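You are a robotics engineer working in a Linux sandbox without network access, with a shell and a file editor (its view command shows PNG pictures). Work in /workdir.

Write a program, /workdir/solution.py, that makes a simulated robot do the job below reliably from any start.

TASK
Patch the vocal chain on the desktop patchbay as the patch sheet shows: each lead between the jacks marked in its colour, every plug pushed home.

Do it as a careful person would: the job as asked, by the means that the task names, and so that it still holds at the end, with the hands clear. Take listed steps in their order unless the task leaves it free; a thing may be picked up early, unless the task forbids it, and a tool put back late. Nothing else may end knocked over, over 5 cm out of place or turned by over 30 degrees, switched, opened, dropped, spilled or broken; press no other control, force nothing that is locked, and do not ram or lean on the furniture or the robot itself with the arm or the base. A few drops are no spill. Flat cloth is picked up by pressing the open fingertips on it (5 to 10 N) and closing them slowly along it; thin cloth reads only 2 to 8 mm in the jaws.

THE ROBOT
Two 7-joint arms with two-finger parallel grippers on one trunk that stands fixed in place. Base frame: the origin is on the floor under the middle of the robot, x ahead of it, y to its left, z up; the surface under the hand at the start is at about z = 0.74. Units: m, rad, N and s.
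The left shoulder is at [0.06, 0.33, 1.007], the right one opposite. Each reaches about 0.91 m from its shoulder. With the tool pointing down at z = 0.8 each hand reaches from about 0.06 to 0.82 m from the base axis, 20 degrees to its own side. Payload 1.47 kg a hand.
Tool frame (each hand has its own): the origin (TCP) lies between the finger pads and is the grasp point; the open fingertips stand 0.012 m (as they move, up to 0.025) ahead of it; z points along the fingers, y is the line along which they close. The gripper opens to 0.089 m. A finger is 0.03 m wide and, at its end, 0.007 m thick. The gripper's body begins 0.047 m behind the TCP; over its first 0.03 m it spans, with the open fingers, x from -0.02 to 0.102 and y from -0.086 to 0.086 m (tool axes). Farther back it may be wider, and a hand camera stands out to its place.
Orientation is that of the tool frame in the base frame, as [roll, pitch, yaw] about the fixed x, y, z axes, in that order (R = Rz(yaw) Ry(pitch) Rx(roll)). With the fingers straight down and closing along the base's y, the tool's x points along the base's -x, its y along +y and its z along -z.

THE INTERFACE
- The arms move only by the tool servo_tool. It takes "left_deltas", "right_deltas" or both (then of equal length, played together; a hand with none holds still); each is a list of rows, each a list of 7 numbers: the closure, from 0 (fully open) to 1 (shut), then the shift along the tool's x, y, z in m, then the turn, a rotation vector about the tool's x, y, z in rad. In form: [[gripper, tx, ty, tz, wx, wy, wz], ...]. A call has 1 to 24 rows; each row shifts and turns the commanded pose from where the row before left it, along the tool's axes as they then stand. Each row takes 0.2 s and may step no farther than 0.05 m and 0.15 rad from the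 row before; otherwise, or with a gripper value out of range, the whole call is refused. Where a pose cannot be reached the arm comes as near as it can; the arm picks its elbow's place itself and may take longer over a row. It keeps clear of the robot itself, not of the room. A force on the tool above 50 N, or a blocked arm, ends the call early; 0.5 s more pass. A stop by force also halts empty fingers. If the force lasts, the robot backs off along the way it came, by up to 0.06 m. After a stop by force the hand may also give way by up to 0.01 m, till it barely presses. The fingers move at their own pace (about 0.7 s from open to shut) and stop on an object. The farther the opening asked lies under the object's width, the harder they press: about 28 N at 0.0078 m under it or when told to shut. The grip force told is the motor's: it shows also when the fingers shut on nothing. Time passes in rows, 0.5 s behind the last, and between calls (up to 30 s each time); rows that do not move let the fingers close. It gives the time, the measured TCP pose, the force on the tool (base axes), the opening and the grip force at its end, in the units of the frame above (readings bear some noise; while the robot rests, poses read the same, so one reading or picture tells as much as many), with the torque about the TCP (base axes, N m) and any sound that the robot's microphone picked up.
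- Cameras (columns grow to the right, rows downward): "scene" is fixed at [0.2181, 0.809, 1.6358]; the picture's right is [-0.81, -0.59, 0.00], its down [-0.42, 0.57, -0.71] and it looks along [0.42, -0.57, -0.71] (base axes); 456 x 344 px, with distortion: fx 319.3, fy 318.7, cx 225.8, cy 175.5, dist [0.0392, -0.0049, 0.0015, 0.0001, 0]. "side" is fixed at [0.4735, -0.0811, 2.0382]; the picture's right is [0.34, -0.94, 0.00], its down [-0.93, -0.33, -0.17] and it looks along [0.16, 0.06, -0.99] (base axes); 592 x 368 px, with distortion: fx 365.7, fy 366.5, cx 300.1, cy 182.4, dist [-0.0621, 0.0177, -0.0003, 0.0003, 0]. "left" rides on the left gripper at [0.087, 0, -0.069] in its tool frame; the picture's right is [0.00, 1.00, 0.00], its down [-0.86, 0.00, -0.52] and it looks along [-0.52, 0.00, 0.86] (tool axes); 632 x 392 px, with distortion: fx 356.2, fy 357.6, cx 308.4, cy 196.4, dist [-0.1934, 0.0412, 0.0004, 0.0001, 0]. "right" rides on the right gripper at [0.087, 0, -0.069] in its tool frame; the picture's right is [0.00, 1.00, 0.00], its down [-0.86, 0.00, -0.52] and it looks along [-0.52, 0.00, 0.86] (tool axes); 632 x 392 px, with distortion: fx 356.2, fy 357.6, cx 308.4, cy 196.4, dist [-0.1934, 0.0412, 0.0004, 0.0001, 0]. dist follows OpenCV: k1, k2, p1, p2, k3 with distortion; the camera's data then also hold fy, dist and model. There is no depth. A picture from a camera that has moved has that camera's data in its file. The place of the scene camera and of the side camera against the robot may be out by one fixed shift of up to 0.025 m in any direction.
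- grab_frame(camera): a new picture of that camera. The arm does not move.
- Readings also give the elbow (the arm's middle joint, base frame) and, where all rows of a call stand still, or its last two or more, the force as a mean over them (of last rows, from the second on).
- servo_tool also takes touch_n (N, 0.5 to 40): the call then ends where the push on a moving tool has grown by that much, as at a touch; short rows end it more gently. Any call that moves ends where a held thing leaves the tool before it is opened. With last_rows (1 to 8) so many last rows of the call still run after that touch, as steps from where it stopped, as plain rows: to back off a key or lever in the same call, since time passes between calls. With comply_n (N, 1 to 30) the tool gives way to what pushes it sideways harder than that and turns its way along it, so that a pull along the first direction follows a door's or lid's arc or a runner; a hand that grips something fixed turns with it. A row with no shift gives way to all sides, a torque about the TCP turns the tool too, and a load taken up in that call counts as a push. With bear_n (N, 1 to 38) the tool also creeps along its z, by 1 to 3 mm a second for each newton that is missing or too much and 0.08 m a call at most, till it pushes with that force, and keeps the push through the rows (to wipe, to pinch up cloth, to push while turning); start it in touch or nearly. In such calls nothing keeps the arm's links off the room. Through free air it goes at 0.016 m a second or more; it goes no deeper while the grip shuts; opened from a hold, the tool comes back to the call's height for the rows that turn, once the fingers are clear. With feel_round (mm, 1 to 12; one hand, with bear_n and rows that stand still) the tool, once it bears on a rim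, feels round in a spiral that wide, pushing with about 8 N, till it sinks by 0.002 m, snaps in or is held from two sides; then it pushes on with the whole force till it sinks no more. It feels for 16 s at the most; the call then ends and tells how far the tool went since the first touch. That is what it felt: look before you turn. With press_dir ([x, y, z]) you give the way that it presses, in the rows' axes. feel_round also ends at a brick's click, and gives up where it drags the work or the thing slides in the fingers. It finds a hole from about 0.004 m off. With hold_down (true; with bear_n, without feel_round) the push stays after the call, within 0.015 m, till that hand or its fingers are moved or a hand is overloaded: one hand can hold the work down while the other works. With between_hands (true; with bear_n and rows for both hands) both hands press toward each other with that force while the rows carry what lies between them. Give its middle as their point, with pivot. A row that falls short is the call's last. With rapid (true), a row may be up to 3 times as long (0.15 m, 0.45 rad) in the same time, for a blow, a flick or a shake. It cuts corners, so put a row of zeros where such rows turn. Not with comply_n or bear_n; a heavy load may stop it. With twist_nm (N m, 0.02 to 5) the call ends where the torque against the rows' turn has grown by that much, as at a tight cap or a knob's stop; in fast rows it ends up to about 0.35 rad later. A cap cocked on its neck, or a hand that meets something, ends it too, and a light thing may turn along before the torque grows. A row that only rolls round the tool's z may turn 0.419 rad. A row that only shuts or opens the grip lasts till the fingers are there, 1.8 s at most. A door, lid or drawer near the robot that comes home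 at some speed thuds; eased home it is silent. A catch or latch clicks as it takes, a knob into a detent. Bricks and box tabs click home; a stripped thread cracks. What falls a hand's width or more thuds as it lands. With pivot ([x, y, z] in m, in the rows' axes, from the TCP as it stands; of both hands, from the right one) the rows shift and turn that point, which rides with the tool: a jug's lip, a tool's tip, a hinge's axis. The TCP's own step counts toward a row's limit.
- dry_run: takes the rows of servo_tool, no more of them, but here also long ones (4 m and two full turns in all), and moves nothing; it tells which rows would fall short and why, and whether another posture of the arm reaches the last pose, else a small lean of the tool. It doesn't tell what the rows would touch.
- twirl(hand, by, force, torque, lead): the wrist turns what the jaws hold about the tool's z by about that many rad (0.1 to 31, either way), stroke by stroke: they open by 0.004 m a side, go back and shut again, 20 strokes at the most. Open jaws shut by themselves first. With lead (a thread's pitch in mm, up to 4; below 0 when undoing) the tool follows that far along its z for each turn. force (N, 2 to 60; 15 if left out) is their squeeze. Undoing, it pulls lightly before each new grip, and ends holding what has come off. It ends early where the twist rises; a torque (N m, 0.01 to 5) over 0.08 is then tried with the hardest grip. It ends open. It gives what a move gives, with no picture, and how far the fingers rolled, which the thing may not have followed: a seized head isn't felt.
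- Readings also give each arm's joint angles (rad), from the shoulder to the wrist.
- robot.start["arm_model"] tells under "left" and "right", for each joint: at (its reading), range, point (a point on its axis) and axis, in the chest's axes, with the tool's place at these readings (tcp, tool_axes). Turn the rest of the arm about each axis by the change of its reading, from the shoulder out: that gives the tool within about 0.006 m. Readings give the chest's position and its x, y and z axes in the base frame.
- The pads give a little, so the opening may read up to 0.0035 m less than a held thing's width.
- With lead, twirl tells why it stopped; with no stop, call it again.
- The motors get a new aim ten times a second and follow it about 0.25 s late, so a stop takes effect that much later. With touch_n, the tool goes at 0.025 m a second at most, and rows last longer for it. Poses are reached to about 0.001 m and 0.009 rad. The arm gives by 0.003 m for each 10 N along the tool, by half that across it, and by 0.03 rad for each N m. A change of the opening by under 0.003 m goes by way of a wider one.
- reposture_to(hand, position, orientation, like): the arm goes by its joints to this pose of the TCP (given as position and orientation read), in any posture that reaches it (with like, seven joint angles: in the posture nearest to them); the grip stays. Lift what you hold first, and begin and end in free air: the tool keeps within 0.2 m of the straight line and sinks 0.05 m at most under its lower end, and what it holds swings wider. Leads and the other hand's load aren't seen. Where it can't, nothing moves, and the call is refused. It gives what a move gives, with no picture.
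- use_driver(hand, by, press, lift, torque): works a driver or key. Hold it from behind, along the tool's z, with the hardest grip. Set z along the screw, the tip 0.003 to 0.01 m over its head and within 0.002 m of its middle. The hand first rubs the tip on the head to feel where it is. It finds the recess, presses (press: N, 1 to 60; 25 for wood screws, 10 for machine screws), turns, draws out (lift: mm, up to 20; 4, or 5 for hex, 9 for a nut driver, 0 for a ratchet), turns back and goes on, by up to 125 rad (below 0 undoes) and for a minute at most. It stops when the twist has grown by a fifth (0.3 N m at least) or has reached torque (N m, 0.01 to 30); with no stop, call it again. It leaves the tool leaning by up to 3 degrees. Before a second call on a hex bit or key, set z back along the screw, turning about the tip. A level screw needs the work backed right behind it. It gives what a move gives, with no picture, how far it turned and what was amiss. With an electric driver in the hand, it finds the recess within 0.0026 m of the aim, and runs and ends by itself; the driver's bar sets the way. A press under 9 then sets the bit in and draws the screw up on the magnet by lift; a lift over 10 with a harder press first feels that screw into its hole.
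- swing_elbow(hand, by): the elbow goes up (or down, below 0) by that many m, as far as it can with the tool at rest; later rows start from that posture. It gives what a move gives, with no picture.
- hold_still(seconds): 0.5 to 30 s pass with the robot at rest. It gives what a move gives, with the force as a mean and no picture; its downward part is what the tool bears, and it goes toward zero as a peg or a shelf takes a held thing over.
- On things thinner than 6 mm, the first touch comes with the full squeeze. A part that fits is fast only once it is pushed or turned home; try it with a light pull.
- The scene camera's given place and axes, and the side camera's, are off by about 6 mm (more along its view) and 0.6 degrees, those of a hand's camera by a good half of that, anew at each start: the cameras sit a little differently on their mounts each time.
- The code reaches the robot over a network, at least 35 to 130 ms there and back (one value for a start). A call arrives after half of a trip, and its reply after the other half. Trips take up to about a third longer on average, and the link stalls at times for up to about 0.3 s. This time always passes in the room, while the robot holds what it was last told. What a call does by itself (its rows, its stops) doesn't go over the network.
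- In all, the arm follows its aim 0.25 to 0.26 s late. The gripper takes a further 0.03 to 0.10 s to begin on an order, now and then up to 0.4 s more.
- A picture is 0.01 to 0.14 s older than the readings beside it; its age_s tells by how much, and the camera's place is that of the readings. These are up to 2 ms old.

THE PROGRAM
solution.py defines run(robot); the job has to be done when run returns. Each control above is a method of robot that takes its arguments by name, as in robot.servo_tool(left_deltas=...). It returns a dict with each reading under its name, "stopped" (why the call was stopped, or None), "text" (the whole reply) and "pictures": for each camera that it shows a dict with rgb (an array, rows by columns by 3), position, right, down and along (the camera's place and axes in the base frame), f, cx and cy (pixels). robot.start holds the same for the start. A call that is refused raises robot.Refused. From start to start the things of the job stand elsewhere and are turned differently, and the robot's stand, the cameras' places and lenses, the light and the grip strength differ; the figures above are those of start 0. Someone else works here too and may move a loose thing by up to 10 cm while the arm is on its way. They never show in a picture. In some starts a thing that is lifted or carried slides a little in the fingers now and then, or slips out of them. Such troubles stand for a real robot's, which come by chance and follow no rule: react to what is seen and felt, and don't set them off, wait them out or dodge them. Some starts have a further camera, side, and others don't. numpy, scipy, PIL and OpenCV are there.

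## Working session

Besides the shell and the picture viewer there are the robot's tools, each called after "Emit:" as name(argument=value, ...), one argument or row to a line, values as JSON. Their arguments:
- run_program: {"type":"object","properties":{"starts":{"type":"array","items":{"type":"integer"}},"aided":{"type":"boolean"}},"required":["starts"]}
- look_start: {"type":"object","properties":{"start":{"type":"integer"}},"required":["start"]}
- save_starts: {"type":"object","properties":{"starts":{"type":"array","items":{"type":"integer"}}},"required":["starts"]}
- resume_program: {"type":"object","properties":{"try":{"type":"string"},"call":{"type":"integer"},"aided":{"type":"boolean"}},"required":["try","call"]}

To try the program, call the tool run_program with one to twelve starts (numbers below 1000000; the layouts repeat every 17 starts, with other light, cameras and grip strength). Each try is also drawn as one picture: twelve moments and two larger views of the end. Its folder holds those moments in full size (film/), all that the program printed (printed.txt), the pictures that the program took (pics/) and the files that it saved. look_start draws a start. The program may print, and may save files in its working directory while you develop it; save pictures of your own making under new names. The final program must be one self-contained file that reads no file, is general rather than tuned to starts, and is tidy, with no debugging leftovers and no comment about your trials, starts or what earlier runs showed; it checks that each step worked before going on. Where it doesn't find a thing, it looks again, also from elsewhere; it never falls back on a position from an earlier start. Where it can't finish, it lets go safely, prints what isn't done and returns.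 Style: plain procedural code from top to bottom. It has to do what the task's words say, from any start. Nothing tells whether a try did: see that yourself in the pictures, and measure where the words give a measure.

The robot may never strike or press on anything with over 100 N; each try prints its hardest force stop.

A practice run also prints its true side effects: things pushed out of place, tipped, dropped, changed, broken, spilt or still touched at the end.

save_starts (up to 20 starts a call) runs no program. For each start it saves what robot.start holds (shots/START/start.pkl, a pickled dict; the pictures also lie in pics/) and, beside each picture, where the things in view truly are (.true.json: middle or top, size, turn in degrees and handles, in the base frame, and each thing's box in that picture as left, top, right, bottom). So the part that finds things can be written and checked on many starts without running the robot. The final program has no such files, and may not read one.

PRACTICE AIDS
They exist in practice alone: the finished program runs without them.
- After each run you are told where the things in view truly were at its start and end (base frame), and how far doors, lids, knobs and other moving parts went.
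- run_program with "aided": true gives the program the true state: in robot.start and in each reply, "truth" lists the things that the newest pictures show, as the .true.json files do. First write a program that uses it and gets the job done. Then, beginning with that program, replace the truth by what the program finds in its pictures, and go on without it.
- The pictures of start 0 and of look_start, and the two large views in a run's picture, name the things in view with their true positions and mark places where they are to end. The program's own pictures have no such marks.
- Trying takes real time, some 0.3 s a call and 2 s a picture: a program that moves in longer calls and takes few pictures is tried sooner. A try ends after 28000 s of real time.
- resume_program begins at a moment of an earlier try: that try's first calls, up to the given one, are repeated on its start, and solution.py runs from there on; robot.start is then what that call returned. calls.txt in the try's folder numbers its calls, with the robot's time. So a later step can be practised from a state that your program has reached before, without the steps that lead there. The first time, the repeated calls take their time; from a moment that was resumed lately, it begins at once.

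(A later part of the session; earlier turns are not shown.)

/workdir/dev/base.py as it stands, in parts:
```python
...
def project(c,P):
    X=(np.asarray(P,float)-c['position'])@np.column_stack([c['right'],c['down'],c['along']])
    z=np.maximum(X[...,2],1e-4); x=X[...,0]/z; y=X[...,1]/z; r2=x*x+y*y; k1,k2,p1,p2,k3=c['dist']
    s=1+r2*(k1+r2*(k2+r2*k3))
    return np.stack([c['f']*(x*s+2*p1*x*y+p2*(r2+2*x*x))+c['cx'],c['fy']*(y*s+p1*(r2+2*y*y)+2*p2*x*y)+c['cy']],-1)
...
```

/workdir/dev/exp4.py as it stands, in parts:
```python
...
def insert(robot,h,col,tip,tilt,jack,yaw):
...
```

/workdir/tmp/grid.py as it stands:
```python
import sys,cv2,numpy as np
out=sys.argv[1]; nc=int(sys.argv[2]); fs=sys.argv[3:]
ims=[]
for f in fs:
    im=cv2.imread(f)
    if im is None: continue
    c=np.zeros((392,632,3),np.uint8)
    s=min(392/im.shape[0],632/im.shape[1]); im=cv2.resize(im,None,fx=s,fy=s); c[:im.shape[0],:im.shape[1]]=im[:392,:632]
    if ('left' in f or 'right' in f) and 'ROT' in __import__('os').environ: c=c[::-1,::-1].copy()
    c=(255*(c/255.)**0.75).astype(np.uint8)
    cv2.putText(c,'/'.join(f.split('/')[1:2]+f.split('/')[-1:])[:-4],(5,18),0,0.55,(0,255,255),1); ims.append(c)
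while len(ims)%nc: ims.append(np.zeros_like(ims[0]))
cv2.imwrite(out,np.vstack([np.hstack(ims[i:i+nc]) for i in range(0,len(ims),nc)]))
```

View /workdir/tmp/g.png

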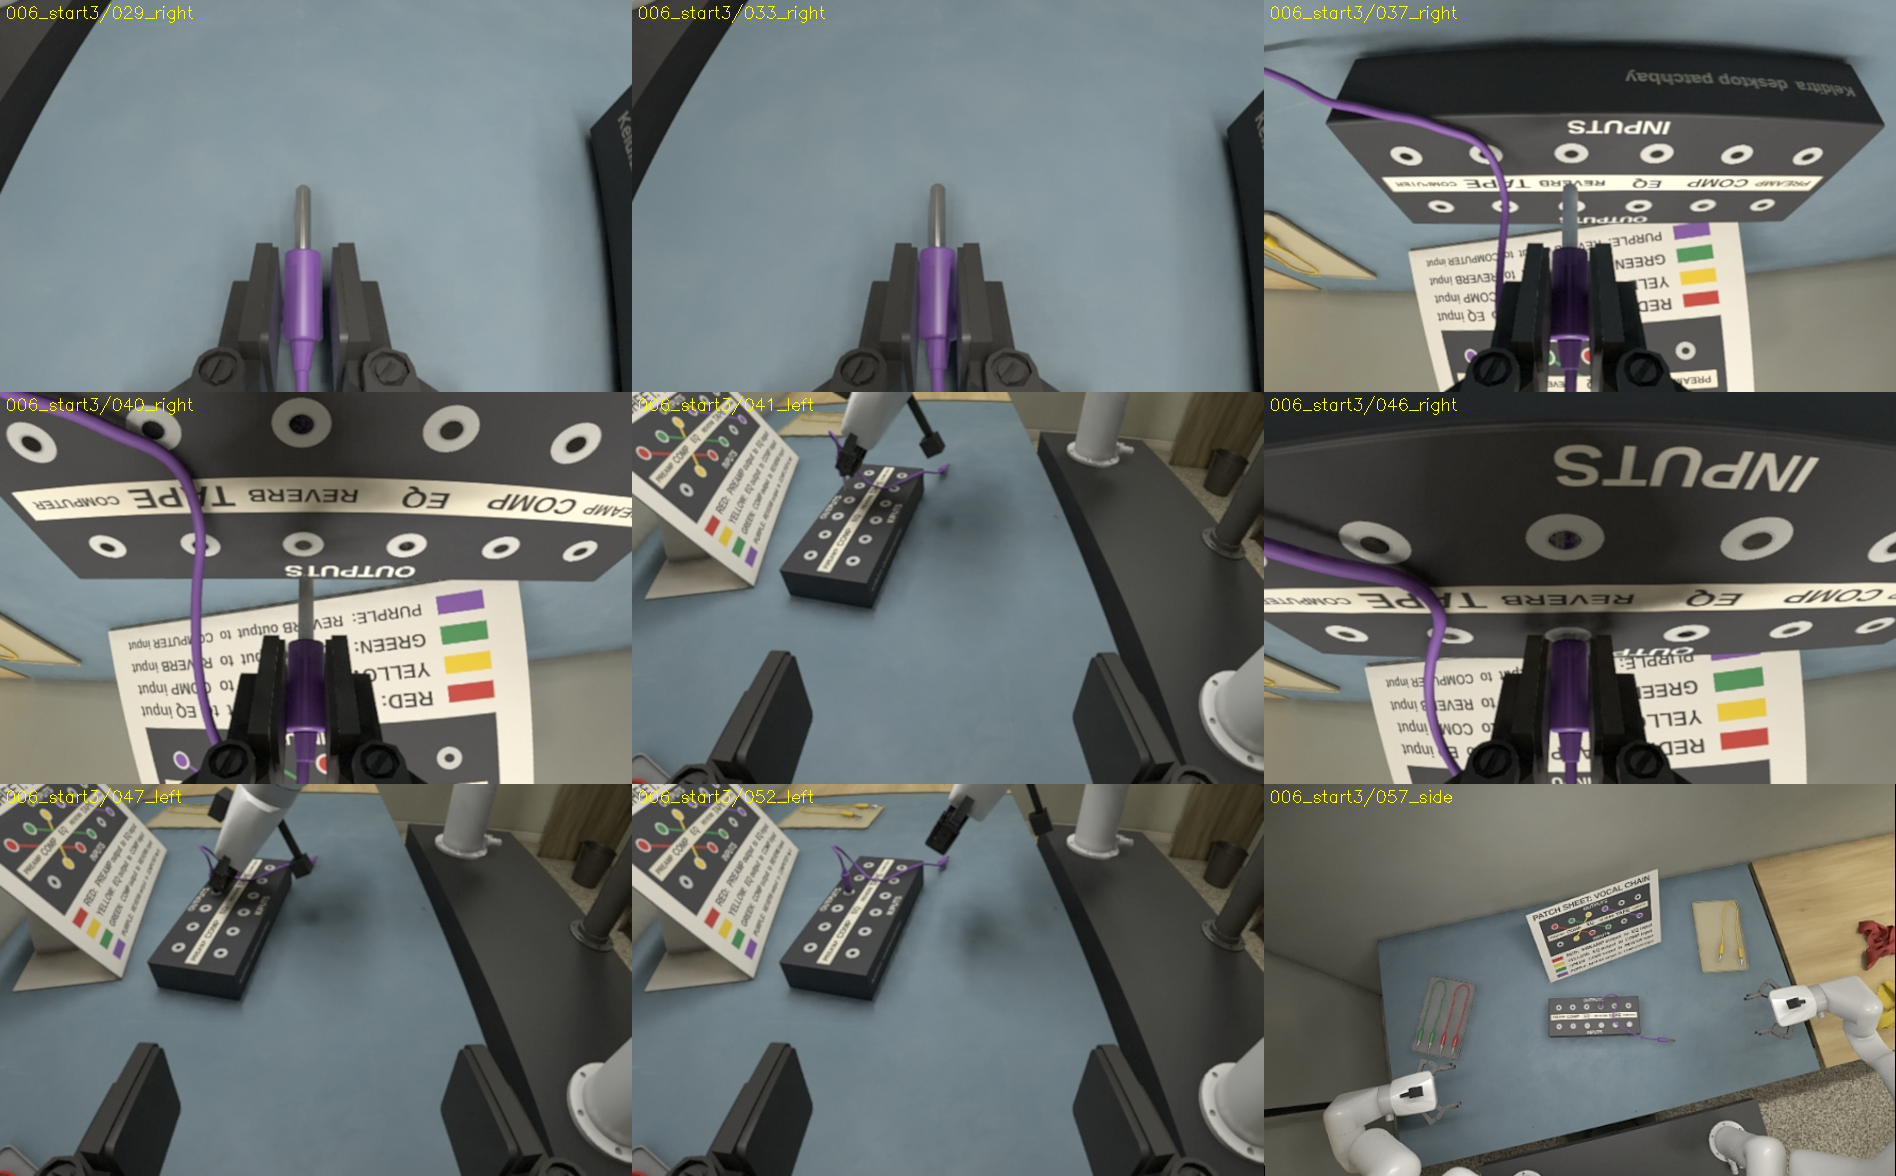

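```bash
cd /workdir; mkdir -p src; cat > tmp/t0.py <<'E'
import pickle,sys,numpy as np,cv2
sys.path.insert(0,'dev')
from base import *
L=pickle.load(open('runs/007_start0/log.pkl','rb'))
print(L[0]['cam'].keys()); 
for k,v in L[0]['cam'].items():
    if k!='rgb': print(k,v)
print(L[0]['p'],L[0]['R'])
for l in L[:14:3]:
    c=l['cam']; print(l['R'].T@(np.array(c['position'])-l['p']), l['R'].T@np.array(c['along']), l['R'].T@np.array(c['right']))
t=[t for t in L[2]['truth'] if 'bay' in t['name']][0]; print(t)
a=np.radians(t['yaw']); u=np.array([np.cos(a),np.sin(a),0]); v=np.cross([0,0,1],u)
ims=[]
for i in (2,4):
    U,V=np.meshgrid(np.arange(-0.17,0.17,0.00025),np.arange(0.08,-0.08,-0.00025))
    P=np.array(t['centre'])+[0,0,0.027]+U[...,None]*u+V[...,None]*v
    uv=project(L[i]['cam'],P).astype(np.float32)
    ims.append(cv2.remap(L[i]['cam']['rgb'],uv[...,0],uv[...,1],cv2.INTER_CUBIC))
cv2.imwrite('tmp/z.png',np.vstack(ims)[...,::-1])
for s in range(17):
    import json
    T=json.load(open(f'shots/{s}/pics/000_scene.true.json'))['things']
    b=[t for t in T if 'bay' in t['name']]
    print(s,[(t['centre'],t['yaw']) for t in b],sorted(set(t['name'] for t in T))[-3:])
E
python tmp/t0.py
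```

```text
dict_keys(['position', 'right', 'down', 'along', 'f', 'cx', 'cy', 'fy', 'dist', 'model', 'age_s', 'rgb'])
position [0.4041 0.0205 1.0459]
right [-0.004   1.      0.0052]
down [ 0.3299 -0.0036  0.9439]
along [ 0.9439  0.0055 -0.3299]
f 356.2
cx 308.4
cy 196.4
fy 357.6
dist [-1.934e-01  4.120e-02  4.000e-04  1.000e-04  0.000e+00]
model radial
age_s 0.037
[0.5149 0.0208 1.0484] [[-7.70609028e-01 -5.24614747e-03  6.37286594e-01]
 [-3.13904839e-04  9.99969122e-01  7.85217769e-03]
 [-6.37308110e-01  5.85091167e-03 -7.70586880e-01]]
[ 0.08697684  0.00026666 -0.06868724] [-0.51713164 -0.00138222  0.85579462] [-5.45470896e-04  1.00002053e+00  1.29597954e-03]
[ 0.08637826 -0.00023978 -0.0695056 ] [-0.517527   -0.00091086  0.85573087] [0.00161897 1.00000954 0.00208757]
[ 0.08711406  0.00045072 -0.06903418] [-5.18260535e-01  7.81288392e-04  8.55233394e-01] [ 8.60141455e-04  9.99903305e-01 -5.39227629e-04]
[ 0.08675883  0.00031031 -0.0687731 ] [-5.16464020e-01 -1.80698010e-04  8.56406786e-01] [1.00991466e-03 9.99933969e-01 8.53100039e-04]
[ 0.08599031 -0.00025928 -0.06908031] [-5.17505049e-01  8.08791180e-04  8.55694028e-01] [ 1.72951567e-03  1.00001213e+00 -3.88912247e-06]
{'name': 'desktop patchbay', 'centre': [0.545, 0.02, 0.767], 'size': [0.3, 0.125, 0.054], 'yaw': -76.0, 'tilt': 0, 'foot_top_z': [0.74, 0.794]}
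0 [([0.545, 0.02, 0.767], -76.0)] ['red patch plug', 'yellow patch lead', 'yellow patch plug']
1 [([0.588, 0.03, 0.767], -93.0)] ['red patch plug', 'yellow patch lead', 'yellow patch plug']
2 [([0.573, 0.017, 0.767], -86.0)] ['red patch plug', 'yellow patch lead', 'yellow patch plug']
3 [([0.546, 0.002, 0.767], -101.0)] ['red patch plug', 'yellow patch lead', 'yellow patch plug']
4 [([0.573, -0.045, 0.767], -98.0)] ['red patch plug', 'yellow patch lead', 'yellow patch plug']
5 [([0.565, 0.024, 0.767], -93.0)] ['red patch plug', 'yellow patch lead', 'yellow patch plug']
6 [([0.563, 0.052, 0.767], -91.0)] ['red patch plug', 'yellow patch lead', 'yellow patch plug']
7 [([0.588, 0.025, 0.767], -83.0)] ['red patch plug', 'yellow patch lead', 'yellow patch plug']
8 [([0.592, 0.043, 0.767], -80.0)] ['red patch plug', 'yellow patch lead', 'yellow patch plug']
9 [([0.641, -0.076, 0.767], -104.0)] ['red patch plug', 'yellow patch lead', 'yellow patch plug']
10 [([0.577, 0.036, 0.767], -68.0)] ['red patch plug', 'yellow patch lead', 'yellow patch plug']
11 [([0.553, 0.037, 0.767], -79.0)] ['red patch plug', 'yellow patch lead', 'yellow patch plug']
12 [([0.548, -0.024, 0.767], -94.0)] ['red patch plug', 'yellow patch lead', 'yellow patch plug']
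13 [([0.56, 0.039, 0.767], -87.0)] ['red patch plug', 'yellow patch lead', 'yellow patch plug']
14 [([0.575, -0.013, 0.767], -113.0)] ['red patch plug', 'yellow patch lead', 'yellow patch plug']
15 [([0.636, -0.034, 0.767], -110.0)] ['red patch plug', 'yellow patch lead', 'yellow patch plug']
16 [([0.572, -0.097, 0.767], -98.0)] ['red patch plug', 'yellow patch lead', 'yellow patch plug']
```

View /workdir/tmp/z.png

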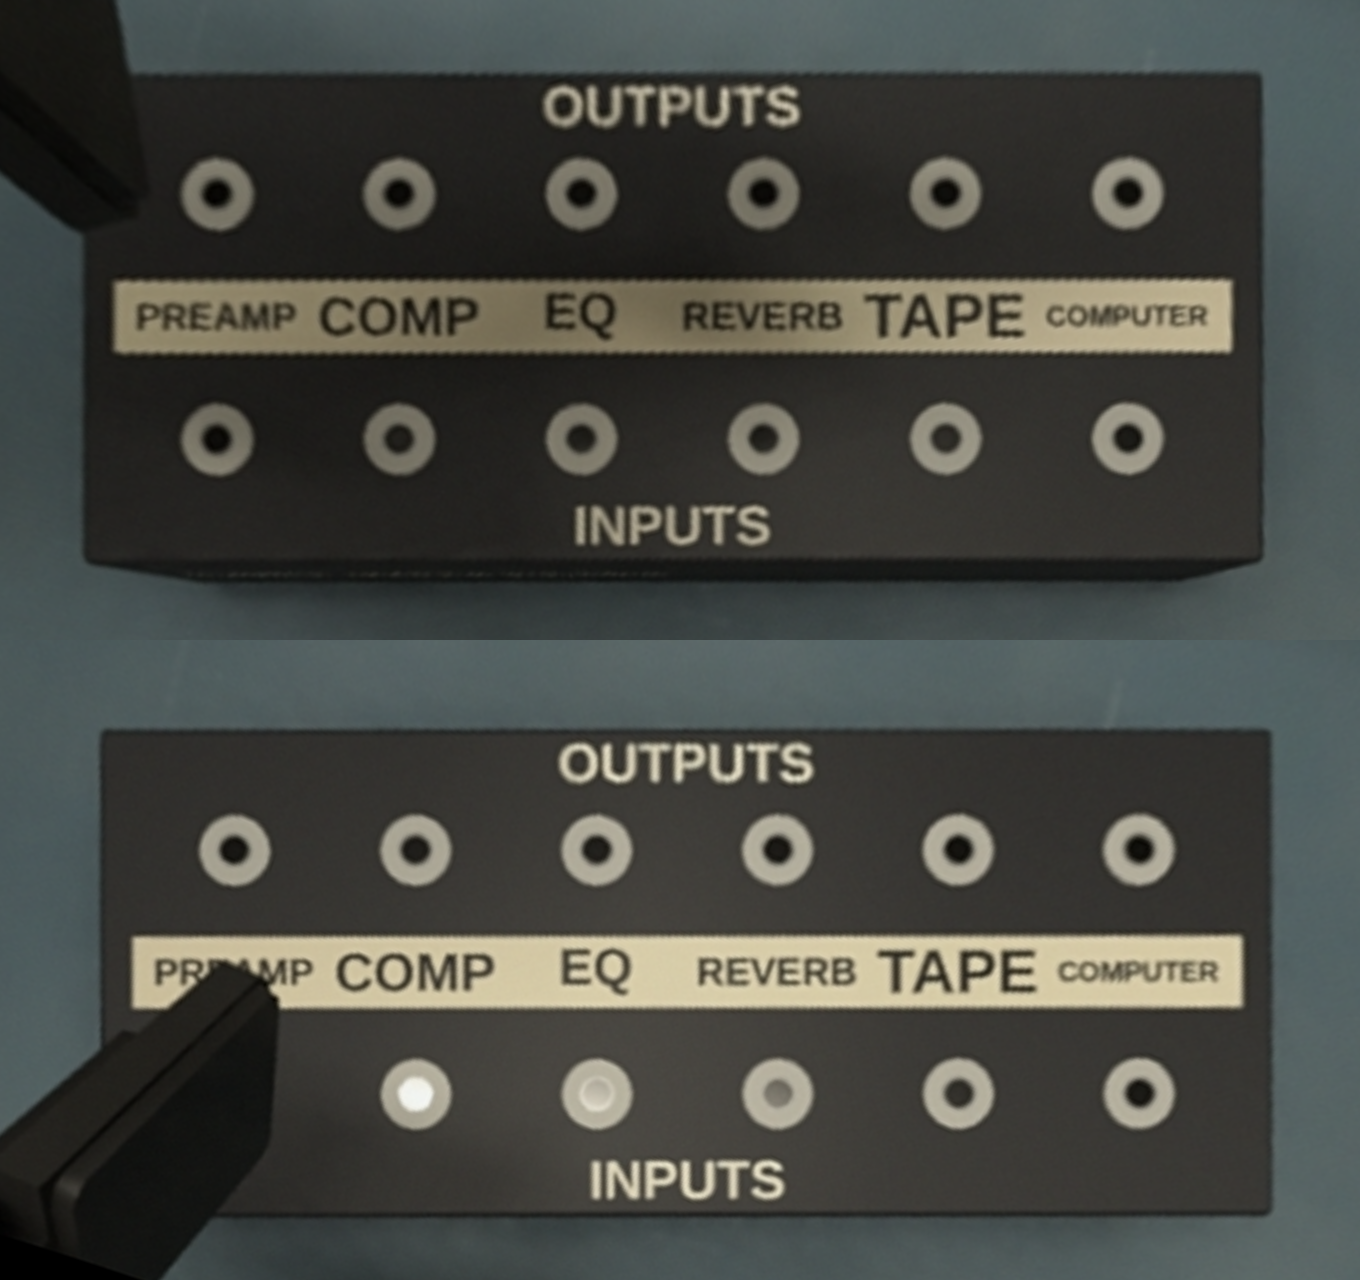

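```bash
cd /workdir; cat > src/10_head.py <<'E'
"""Patch the leads into the desktop patchbay as its patch sheet shows."""
import cv2
import numpy as np
from scipy.optimize import least_squares
from scipy.spatial.transform import Rotation

rad = np.radians
UP = np.array([0.0, 0.0, 1.0])
HANDS = ('left', 'right')
SIDE = {'left': 1, 'right': -1}
OTHER = {'left': 'right', 'right': 'left'}

# The hand, in tool axes.
CAMERA_AT = np.array([0.087, 0.0, -0.069])
CAMERA_AXES = np.array([[0.0, -0.8562, -0.5166], [1.0, 0.0, 0.0], [0.0, -0.5166, 0.8562]])
HEEL = np.array([-0.015, 0.0, 0.025])     # corner of the fingertips that a leaning hand rests on
FULL_OPENING = 0.089

# The desk and the patchbay.
TABLE = 0.74
BAY_HALF = np.array([0.15, 0.0625])
BAY_HEIGHT = 0.054
RING = 0.009
JACKS = {(row, col): np.array([(col - 3.5) * 0.046, across])
         for row, across in (('output', 0.031), ('input', -0.031)) for col in range(1, 7)}

S = {}                                    # all that has been read and found so far


# ---------------------------------------------------------------- geometry

def unit(v):
    return np.asarray(v, float) / np.linalg.norm(v)


def wrap(angle):
    return (angle + np.pi) % (2 * np.pi) - np.pi


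def heading(angle):
    return np.array([np.cos(angle), np.sin(angle), 0.0])


def bearing(v):
    return np.arctan2(v[1], v[0])


def turn(vector):
    return Rotation.from_rotvec(vector).as_matrix()


def orient(yaw, tilt):
    """Tool axes with the camera side toward yaw; tilt swings the fingers from straight down toward yaw."""
    z = np.sin(tilt) * heading(yaw) - np.cos(tilt) * UP
    y = np.cross(heading(yaw), UP)
    return np.column_stack([np.cross(y, z), y, z])


def on_bay(place, bay=None):
    """Base coordinates of places [along, across] on the panel; a bay is [x, y, z, yaw]."""
    bay = S['bay'] if bay is None else bay
    place = np.asarray(place)
    return bay[:3] + place[..., :1] * heading(bay[3]) + place[..., 1:2] * heading(bay[3] + np.pi / 2)


def in_bay(points):
    """Base points as [along, across, above] the middle of the panel."""
    yaw = S['bay'][3]
    return (points - S['bay'][:3]) @ np.column_stack([heading(yaw), heading(yaw + np.pi / 2), UP])


# ---------------------------------------------------------------- cameras

def as_view(hand, picture):
    u, _, vt = np.linalg.svd(np.column_stack([picture['right'], picture['down'], picture['along']]))
    axes, position = u @ vt, np.array(picture['position'], float)
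    tool_axes = axes @ CAMERA_AXES.T
    rgb = np.asarray(picture['rgb'], np.float32)
    return {'hand': hand, 'rgb': rgb, 'grey': np.log(rgb.mean(2) + 8), 'position': position, 'axes': axes,
            'tool': (position - tool_axes @ CAMERA_AT, tool_axes), 'dist': np.array(picture['dist'], float),
            'f': np.array([picture['f'], picture['fy']]), 'c': np.array([picture['cx'], picture['cy']])}


def camera_pose(view, mount=None):
    """Place and axes of the camera, corrected for how it sits on its mount."""
    mount = S['mount'][view['hand']] if mount is None else mount
    return view['position'] + view['axes'] @ mount[:3], view['axes'] @ turn(mount[3:])


def project(view, points, mount=None):
    position, axes = camera_pose(view, mount)
    local = (points - position) @ axes
    depth = np.maximum(local[..., 2], 1e-3)
    x, y = np.clip(local[..., 0] / depth, -2, 2), np.clip(local[..., 1] / depth, -2, 2)
    k1, k2, p1, p2, k3 = view['dist']
    r2 = x * x + y * y
    gain = 1 + r2 * (k1 + r2 * (k2 + r2 * k3))
    bent = np.stack([x * gain + 2 * p1 * x * y + p2 * (r2 + 2 * x * x),
                     y * gain + 2 * p2 * x * y + p1 * (r2 + 2 * y * y)], -1)
    return bent * view['f'] + view['c']


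def straighten(view, pixels):
    """Pixels as rays of unit depth in the camera's axes."""
    matrix = np.array([[view['f'][0], 0, view['c'][0]], [0, view['f'][1], view['c'][1]], [0, 0, 1]])
    flat = cv2.undistortPointsIter(np.asarray(pixels, float).reshape(-1, 1, 2), matrix, view['dist'], None, None,
                                   (cv2.TERM_CRITERIA_COUNT, 30, 0)).reshape(-1, 2)
    return np.column_stack([flat, np.ones(len(flat))])


def sample(image, pixels, outside=0.0):
    pixels = np.asarray(pixels, np.float32)
    return cv2.remap(image, pixels[..., 0], pixels[..., 1], cv2.INTER_LINEAR, borderValue=(outside,) * 3)


def in_picture(view, pixels, margin=2):
    return np.all((pixels >= margin) & (pixels <= np.array(view['grey'].shape[::-1]) - 1 - margin), axis=-1)


def plane_grid(centre, half, step, z):
    """Level grid of points; rows run along x, columns along y."""
    x, y = np.meshgrid(np.arange(-half[0], half[0], step), np.arange(-half[1], half[1], step), indexing='ij')
    return np.stack([x + centre[0], y + centre[1], np.full_like(x, z)], -1)


def peak_offset(values, index):
    """Where between the samples each row's peak lies."""
    rows = np.arange(len(values))
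    index = np.clip(index, 1, values.shape[1] - 2)
    a, b, c = values[rows, index - 1], values[rows, index], values[rows, index + 1]
    return index + np.clip(0.5 * (a - c) / np.minimum(a - 2 * b + c, -1e-9), -1, 1)
E
cat > src/20_bay.py <<'E'


# ---------------------------------------------------------------- the patchbay

def ring_map(view, grid, step):
    """How much each place of the grid looks like a light ring on a dark panel, from 0 to 1."""
    pixels = project(view, grid)
    flat = sample(cv2.GaussianBlur(view['grey'], (0, 0), 0.7), pixels)
    reach = int(0.014 / step) + 1
    x, y = np.mgrid[-reach:reach + 1, -reach:reach + 1] * step
    radius, sector = np.hypot(x, y), np.floor(np.arctan2(y, x) / (np.pi / 4) + 0.5) % 8
    contrast = []
    for k in range(8):
        inner = (sector == k) & (radius > 0.0045) & (radius < RING - 0.0005)
        outer = (sector == k) & (radius > RING + 0.001) & (radius < 0.0135)
        contrast.append(cv2.filter2D(flat, -1, (inner / inner.sum() - outer / outer.sum()).astype(np.float32)))
    score = np.clip(np.sort(contrast, axis=0)[1:5].mean(0) / 0.6, 0, 1)
    return (score * in_picture(view, pixels, 8)).astype(np.float32)


def search_bay(view, centre, reach):
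    """Rough pose of the two rows of jacks that best explains the rings in one picture."""
    step = 0.0015
    grid = plane_grid(centre, (reach + 0.13, reach + 0.13), step, S['panel'])
    rings = cv2.dilate(ring_map(view, grid, step), np.ones((3, 3), np.uint8))
    rings = cv2.GaussianBlur(rings, (0, 0), 0.8)
    border = int(0.125 / step)
    inner = np.array(rings.shape) - 2 * border
    best = (0.0, None)
    for yaw in rad(np.arange(-150, -29, 1.0)):
        shifts = np.round(on_bay(list(JACKS.values()), np.array([0, 0, 0, yaw]))[:, :2] / step).astype(int) + border
        total = sum(rings[i:i + inner[0], j:j + inner[1]] for i, j in shifts)
        i, j = np.unravel_index(np.argmax(total), total.shape)
        if total[i, j] > best[0]:
            best = (total[i, j], np.r_[grid[i + border, j + border], yaw])
    return best


def ring_centre(view, guess):
    """Middle of the ring near guess, from its outer edge; None where too little of it shows."""
    angles = np.linspace(0, 2 * np.pi, 32, endpoint=False)
    spokes = np.column_stack([np.cos(angles), np.sin(angles), 0 * angles])
    bright = np.exp(view['grey'])
    centre = np.array(guess)
    for window in (0.004, 0.002, 0.0015):
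        radii = np.linspace(RING - window, RING + window, 17)
        pixels = project(view, centre + spokes[:, None] * radii[:, None])
        profile = sample(bright, pixels, 1.0)
        fall = -np.gradient(profile, axis=1)
        found = np.interp(peak_offset(fall, fall.argmax(1)), np.arange(17), radii)
        seen = (profile[:, :6].max(1) > 1.35 * profile[:, -4:].mean(1)) & in_picture(view, pixels).all(1)
        use = seen
        for limit in (0.002, 0.001, 0.0006):
            if use.sum() < 14:
                return None
            shift = np.linalg.lstsq(spokes[use, :2], found[use] - RING, rcond=None)[0]
            use = seen & (np.abs(found - RING - spokes[:, :2] @ shift) < limit)
        centre[:2] += shift
    return centre if use.sum() >= 20 else None


def ring_pixels(view, bay):
    """The panel places and the pixels of the rings that show well."""
    centres = {jack: ring_centre(view, on_bay(place, bay)) for jack, place in JACKS.items()}
    seen = [jack for jack in JACKS if centres[jack] is not None]
    if not seen:
        return np.zeros((0, 2)), np.zeros((0, 2))
    return np.array([JACKS[jack] for jack in seen]), project(view, np.array([centres[jack] for jack in seen]))


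def fit_bay(view, guess):
    """Pose of the bay from the rings of one picture, with these rings; None if they do not fit."""
    bay = np.array(guess)
    for _ in range(2):
        places, pixels = ring_pixels(view, bay)
        if len(places) < 3:
            return None
        fit = least_squares(lambda p: (project(view, on_bay(places, np.insert(p, 2, bay[2]))) - pixels).ravel(),
                            np.delete(bay, 2), loss='soft_l1', x_scale=[0.001, 0.001, 0.01])
        bay = np.insert(fit.x, 2, bay[2])
    good = np.linalg.norm(fit.fun.reshape(-1, 2), axis=1) < 4
    return (bay, places[good], pixels[good]) if good.sum() >= 3 else None


def calibrate(sightings, bay):
    """Bay pose and camera mounts that fit all sightings of the rings; returns the misfit in pixels."""
    spread = np.tile([0.003] * 3 + [0.006] * 3, 2)

    def misfit(p):
        mounts = dict(zip(HANDS, p[4:].reshape(2, 6)))
        errors = [project(view, on_bay(places, p[:4]), mounts[view['hand']]) - pixels
                  for view, places, pixels in sightings]
        return np.r_[np.concatenate(errors).ravel() / 0.4, p[4:] / spread, (p[2] - TABLE - BAY_HEIGHT) / 0.004]

    fit = least_squares(misfit, np.r_[bay, np.zeros(12)], loss='soft_l1', x_scale=0.003)
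    return fit.x[:4], dict(zip(HANDS, fit.x[4:].reshape(2, 6))), 0.4 * np.sqrt(np.mean(fit.fun[:-13] ** 2))
E
cat > tmp/lib.py <<'E'
import glob,pickle,json,time,sys,os
src=''.join(open(f).read() for f in sorted(glob.glob('/workdir/src/[0-9]*.py')))
exec(compile(src,'solution','exec'))
def load(fn):
    j=json.load(open(fn[:-4]+'.json')); j['rgb']=cv2.imread(fn[:-4]+'.png')[...,::-1].copy()
    return as_view('left' if 'left' in os.path.basename(fn) else 'right',j)
STARTS=[0,5,7,9,10,13,14,16]
def survey(s):
    L=pickle.load(open(f'/workdir/runs/007_start{s}/log.pkl','rb'))
    for l in L: l['view']=as_view(l['hand'],l['cam'])
    return L
def reset():
    S.update(mount={h:np.zeros(6) for h in HANDS},panel=0.794)
E
cat > tmp/t1.py <<'E'
exec(open('/workdir/tmp/lib.py').read())
np.set_printoptions(precision=2,suppress=True,linewidth=160)
out={}
for s in STARTS:
    reset(); L=survey(s); sights=[]; 
    t=[t for t in L[2]['truth'] if 'bay' in t['name']][0]
    info=[]
    for l in L:
        if l['tag']!='bay': continue
        t0=time.time(); sc,b=search_bay(l['view'],(0.58,0),0.2); t1=time.time()
        r=fit_bay(l['view'],b)
        if r is None: info.append((round(float(sc),1),None)); continue
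        b,pl,px=r; sights.append((l['view'],pl,px)); info.append((round(float(sc),1),len(pl),round(1000*np.hypot(*(b[:2]-t['centre'][:2])))))
    bay,m,rms=calibrate(sights,b)
    print(s,info,round(t1-t0,2),round(time.time()-t1,2))
    print('   err',(bay[:3]-t['centre']-np.array([0,0,0.027]))*1000,round(np.degrees(bay[3])-t['yaw'],2),'rms',round(rms,2),m['left']*1000,m['right']*1000)
    out[s]=(bay,m)
pickle.dump(out,open('/workdir/tmp/cal.pkl','wb'))
E
python tmp/t1.py
```

```text
0 [(12.0, 12, 3), (12.0, 12, 2), (11.9, 12, 2), (10.9, 11, 3), (12.0, 12, 4), (11.9, 12, 3), (11.9, 12, 3), (11.7, 12, 3)] 0.09 0.09
   err [-0.2  -0.05 -0.42] 0.29 rms 0.37 [-2.95 -2.53 -3.16 -2.99  4.25 -3.7 ] [ 1.77 -3.21 -4.25 -4.59  0.88 -0.84]
5 [(10.6, 6, 4), (11.5, 10, 3), (11.9, 12, 4), (11.6, 12, 3), (12.0, 12, 1), (11.9, 12, 1), (12.0, 12, 1), (11.0, 11, 2)] 0.09 0.08
   err [-0.33 -0.22 -0.65] -0.34 rms 0.19 [-2.08  2.21 -5.58 -2.16  6.35 -0.09] [ 1.25 -1.72 -1.46 -3.81 -2.66  0.9 ]
7 [(11.4, 9, 3), (11.8, 12, 3), (12.0, 12, 4), (10.9, 11, 3), (11.9, 12, 5), (12.0, 12, 3), (12.0, 12, 3), (12.0, 12, 3)] 0.09 0.11
   err [ 0.31 -0.38 -0.85] 0.28 rms 0.15 [ 0.99 -2.28  5.55  1.92 -3.22  6.56] [ 0.03  3.54  1.78  2.09 -4.07 -3.57]
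9 [(12.0, 12, 1), (12.0, 12, 1), (12.0, 12, 1), (12.0, 12, 2), (12.0, 12, 3), (12.0, 12, 3), (12.0, 12, 2), (11.0, 11, 2)] 0.09 0.1
   err [-0.54 -0.15 -0.55] -0.36 rms 0.19 [ 0.4  -1.73  0.88 -3.16  1.81  1.29] [ 0.2   2.04 -1.14  2.94  5.08 -3.99]
10 [(12.0, 12, 2), (12.0, 12, 3), (12.0, 12, 4), (12.0, 12, 3), (11.6, 10, 3), (11.9, 12, 2), (11.9, 12, 1), (10.9, 11, 2)] 0.09 0.11
   err [-0.15 -0.93 -0.33] 0.1 rms 0.31 [  2.93  -0.08   0.46  -6.65 -15.69   2.87] [ 1.01  2.81 -4.65  5.03 -0.06  3.63]
13 [(11.9, 12, 1), (12.0, 12, 1), (12.0, 12, 3), (11.0, 11, 2), (12.0, 12, 4), (11.9, 12, 4), (12.0, 12, 4), (11.8, 12, 4)] 0.09 0.09
   err [-0.15  0.4  -0.68] -0.16 rms 0.19 [-1.44 -2.01  2.88 -1.67  6.56  4.94] [-3.01  0.75  2.12  4.9  -3.35 -5.21]
14 [(11.7, 11, 2), (11.8, 12, 3), (11.9, 12, 2), (10.7, 11, 2), (11.5, 9, 3), (11.9, 12, 3), (12.0, 12, 2), (11.4, 11, 2)] 0.08 0.09
   err [-0.02 -0.41 -0.76] 0.14 rms 0.22 [ 0.91 -1.06 -4.82 -3.28  5.28  2.49] [ 2.44  0.32 -3.38 -5.81 -3.73 -2.27]
16 [(12.0, 12, 5), (11.9, 12, 4), (11.9, 12, 4), (11.8, 12, 4), (11.5, 9, 5), (11.9, 12, 5), (12.0, 12, 5), (11.0, 11, 3)] 0.09 0.09
   err [-0.34  0.09 -0.66] 0.21 rms 0.32 [ 2.73  2.12  4.68  1.5   3.46 -1.57] [ 1.76  1.4  -1.57 -7.36  1.03 -3.06]
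```

```bash
cd /workdir; python tmp/grid.py tmp/g.png 4 $(for s in 0 5 7 9 10 13 14 16; do ls runs/007_start$s/pics/*_left.png | sed -n 2p; ls runs/007_start$s/pics/*_right.png | sed -n 2p; done); python -c "
import cv2; im=cv2.imread('tmp/g.png'); cv2.imwrite('tmp/g.png',cv2.resize(im,None,fx=0.75,fy=0.75,interpolation=cv2.INTER_AREA))"
```

```text
(no output)
```

View /workdir/tmp/g.png

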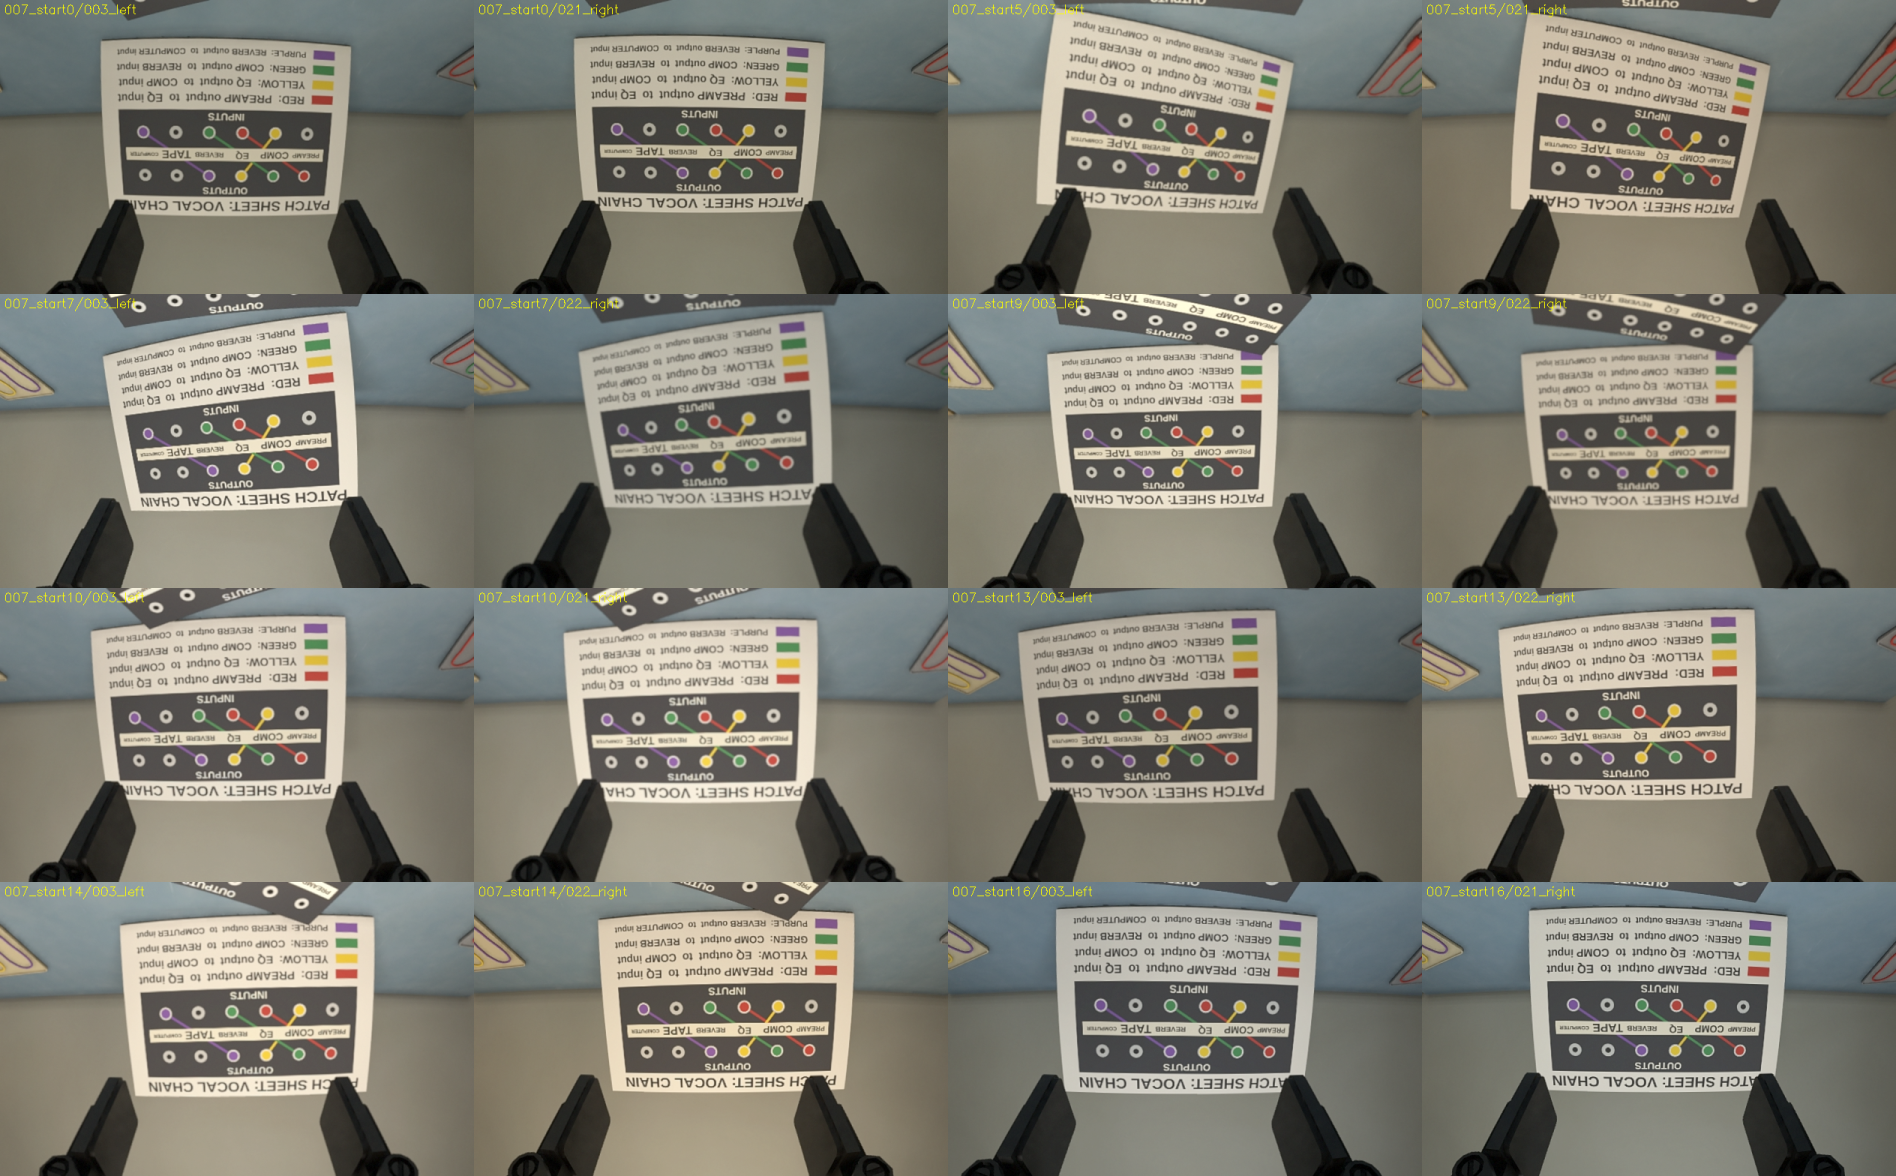

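```bash
cd /workdir; cat > tmp/t2.py <<'E'
exec(open('/workdir/tmp/lib.py').read())
def dark_quads(view):
    value=cv2.GaussianBlur(view['rgb'],(0,0),0.8).max(2)
    for level in np.percentile(value,98)*np.array([0.5,0.4,0.6,0.3]):
        dark=cv2.morphologyEx((value<level).astype(np.uint8),cv2.MORPH_OPEN,np.ones((3,3),np.uint8))
        for contour in cv2.findContours(dark,cv2.RETR_LIST,cv2.CHAIN_APPROX_NONE)[0]:
            if not 4000<cv2.contourArea(contour)<90000: continue
            flat=straighten(view,contour[:,0])[:,:2].astype(np.float32)
            hull=cv2.convexHull(flat)
            quad=cv2.approxPolyN(hull,4).reshape(-1,2)
            if len(quad)==4 and cv2.contourArea(flat)>0.88*cv2.contourArea(quad): yield quad
ims=[]
for s in STARTS[:4]:
    reset(); L=survey(s); v=L[0]['view']
    q=next(dark_quads(v)); pos,ax=camera_pose(v)
    rays=np.c_[q,np.ones(4)]@ax.T; rays/=np.linalg.norm(rays,axis=1)[:,None]
    o=np.argsort(-rays[:,2]); top=sorted(o[:2],key=lambda i:-rays[i,1]); bot=sorted(o[2:],key=lambda i:rays[i,1]); q=q[top+bot]
    H=cv2.getPerspectiveTransform(np.float32([[0,0],[1,0],[1,1],[0,1]]),q)
    U,V=np.meshgrid(np.arange(-0.1,1.1,1/750),np.arange(-0.35,2.05,1/300))
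    P=np.stack([U,V,np.ones_like(U)],-1)@H.T; P/=P[...,2:]
    ims.append(sample(v['rgb'],project(v,pos+P@ax.T)).astype(np.uint8))
    print(s,ims[-1].shape)
cv2.imwrite('tmp/z.png',np.vstack([np.hstack(ims[:2]),np.hstack(ims[2:])])[...,::-1])
E
python tmp/t2.py
```

```text
0 (720, 901, 3)
5 (720, 901, 3)
7 (720, 901, 3)
9 (720, 901, 3)
```

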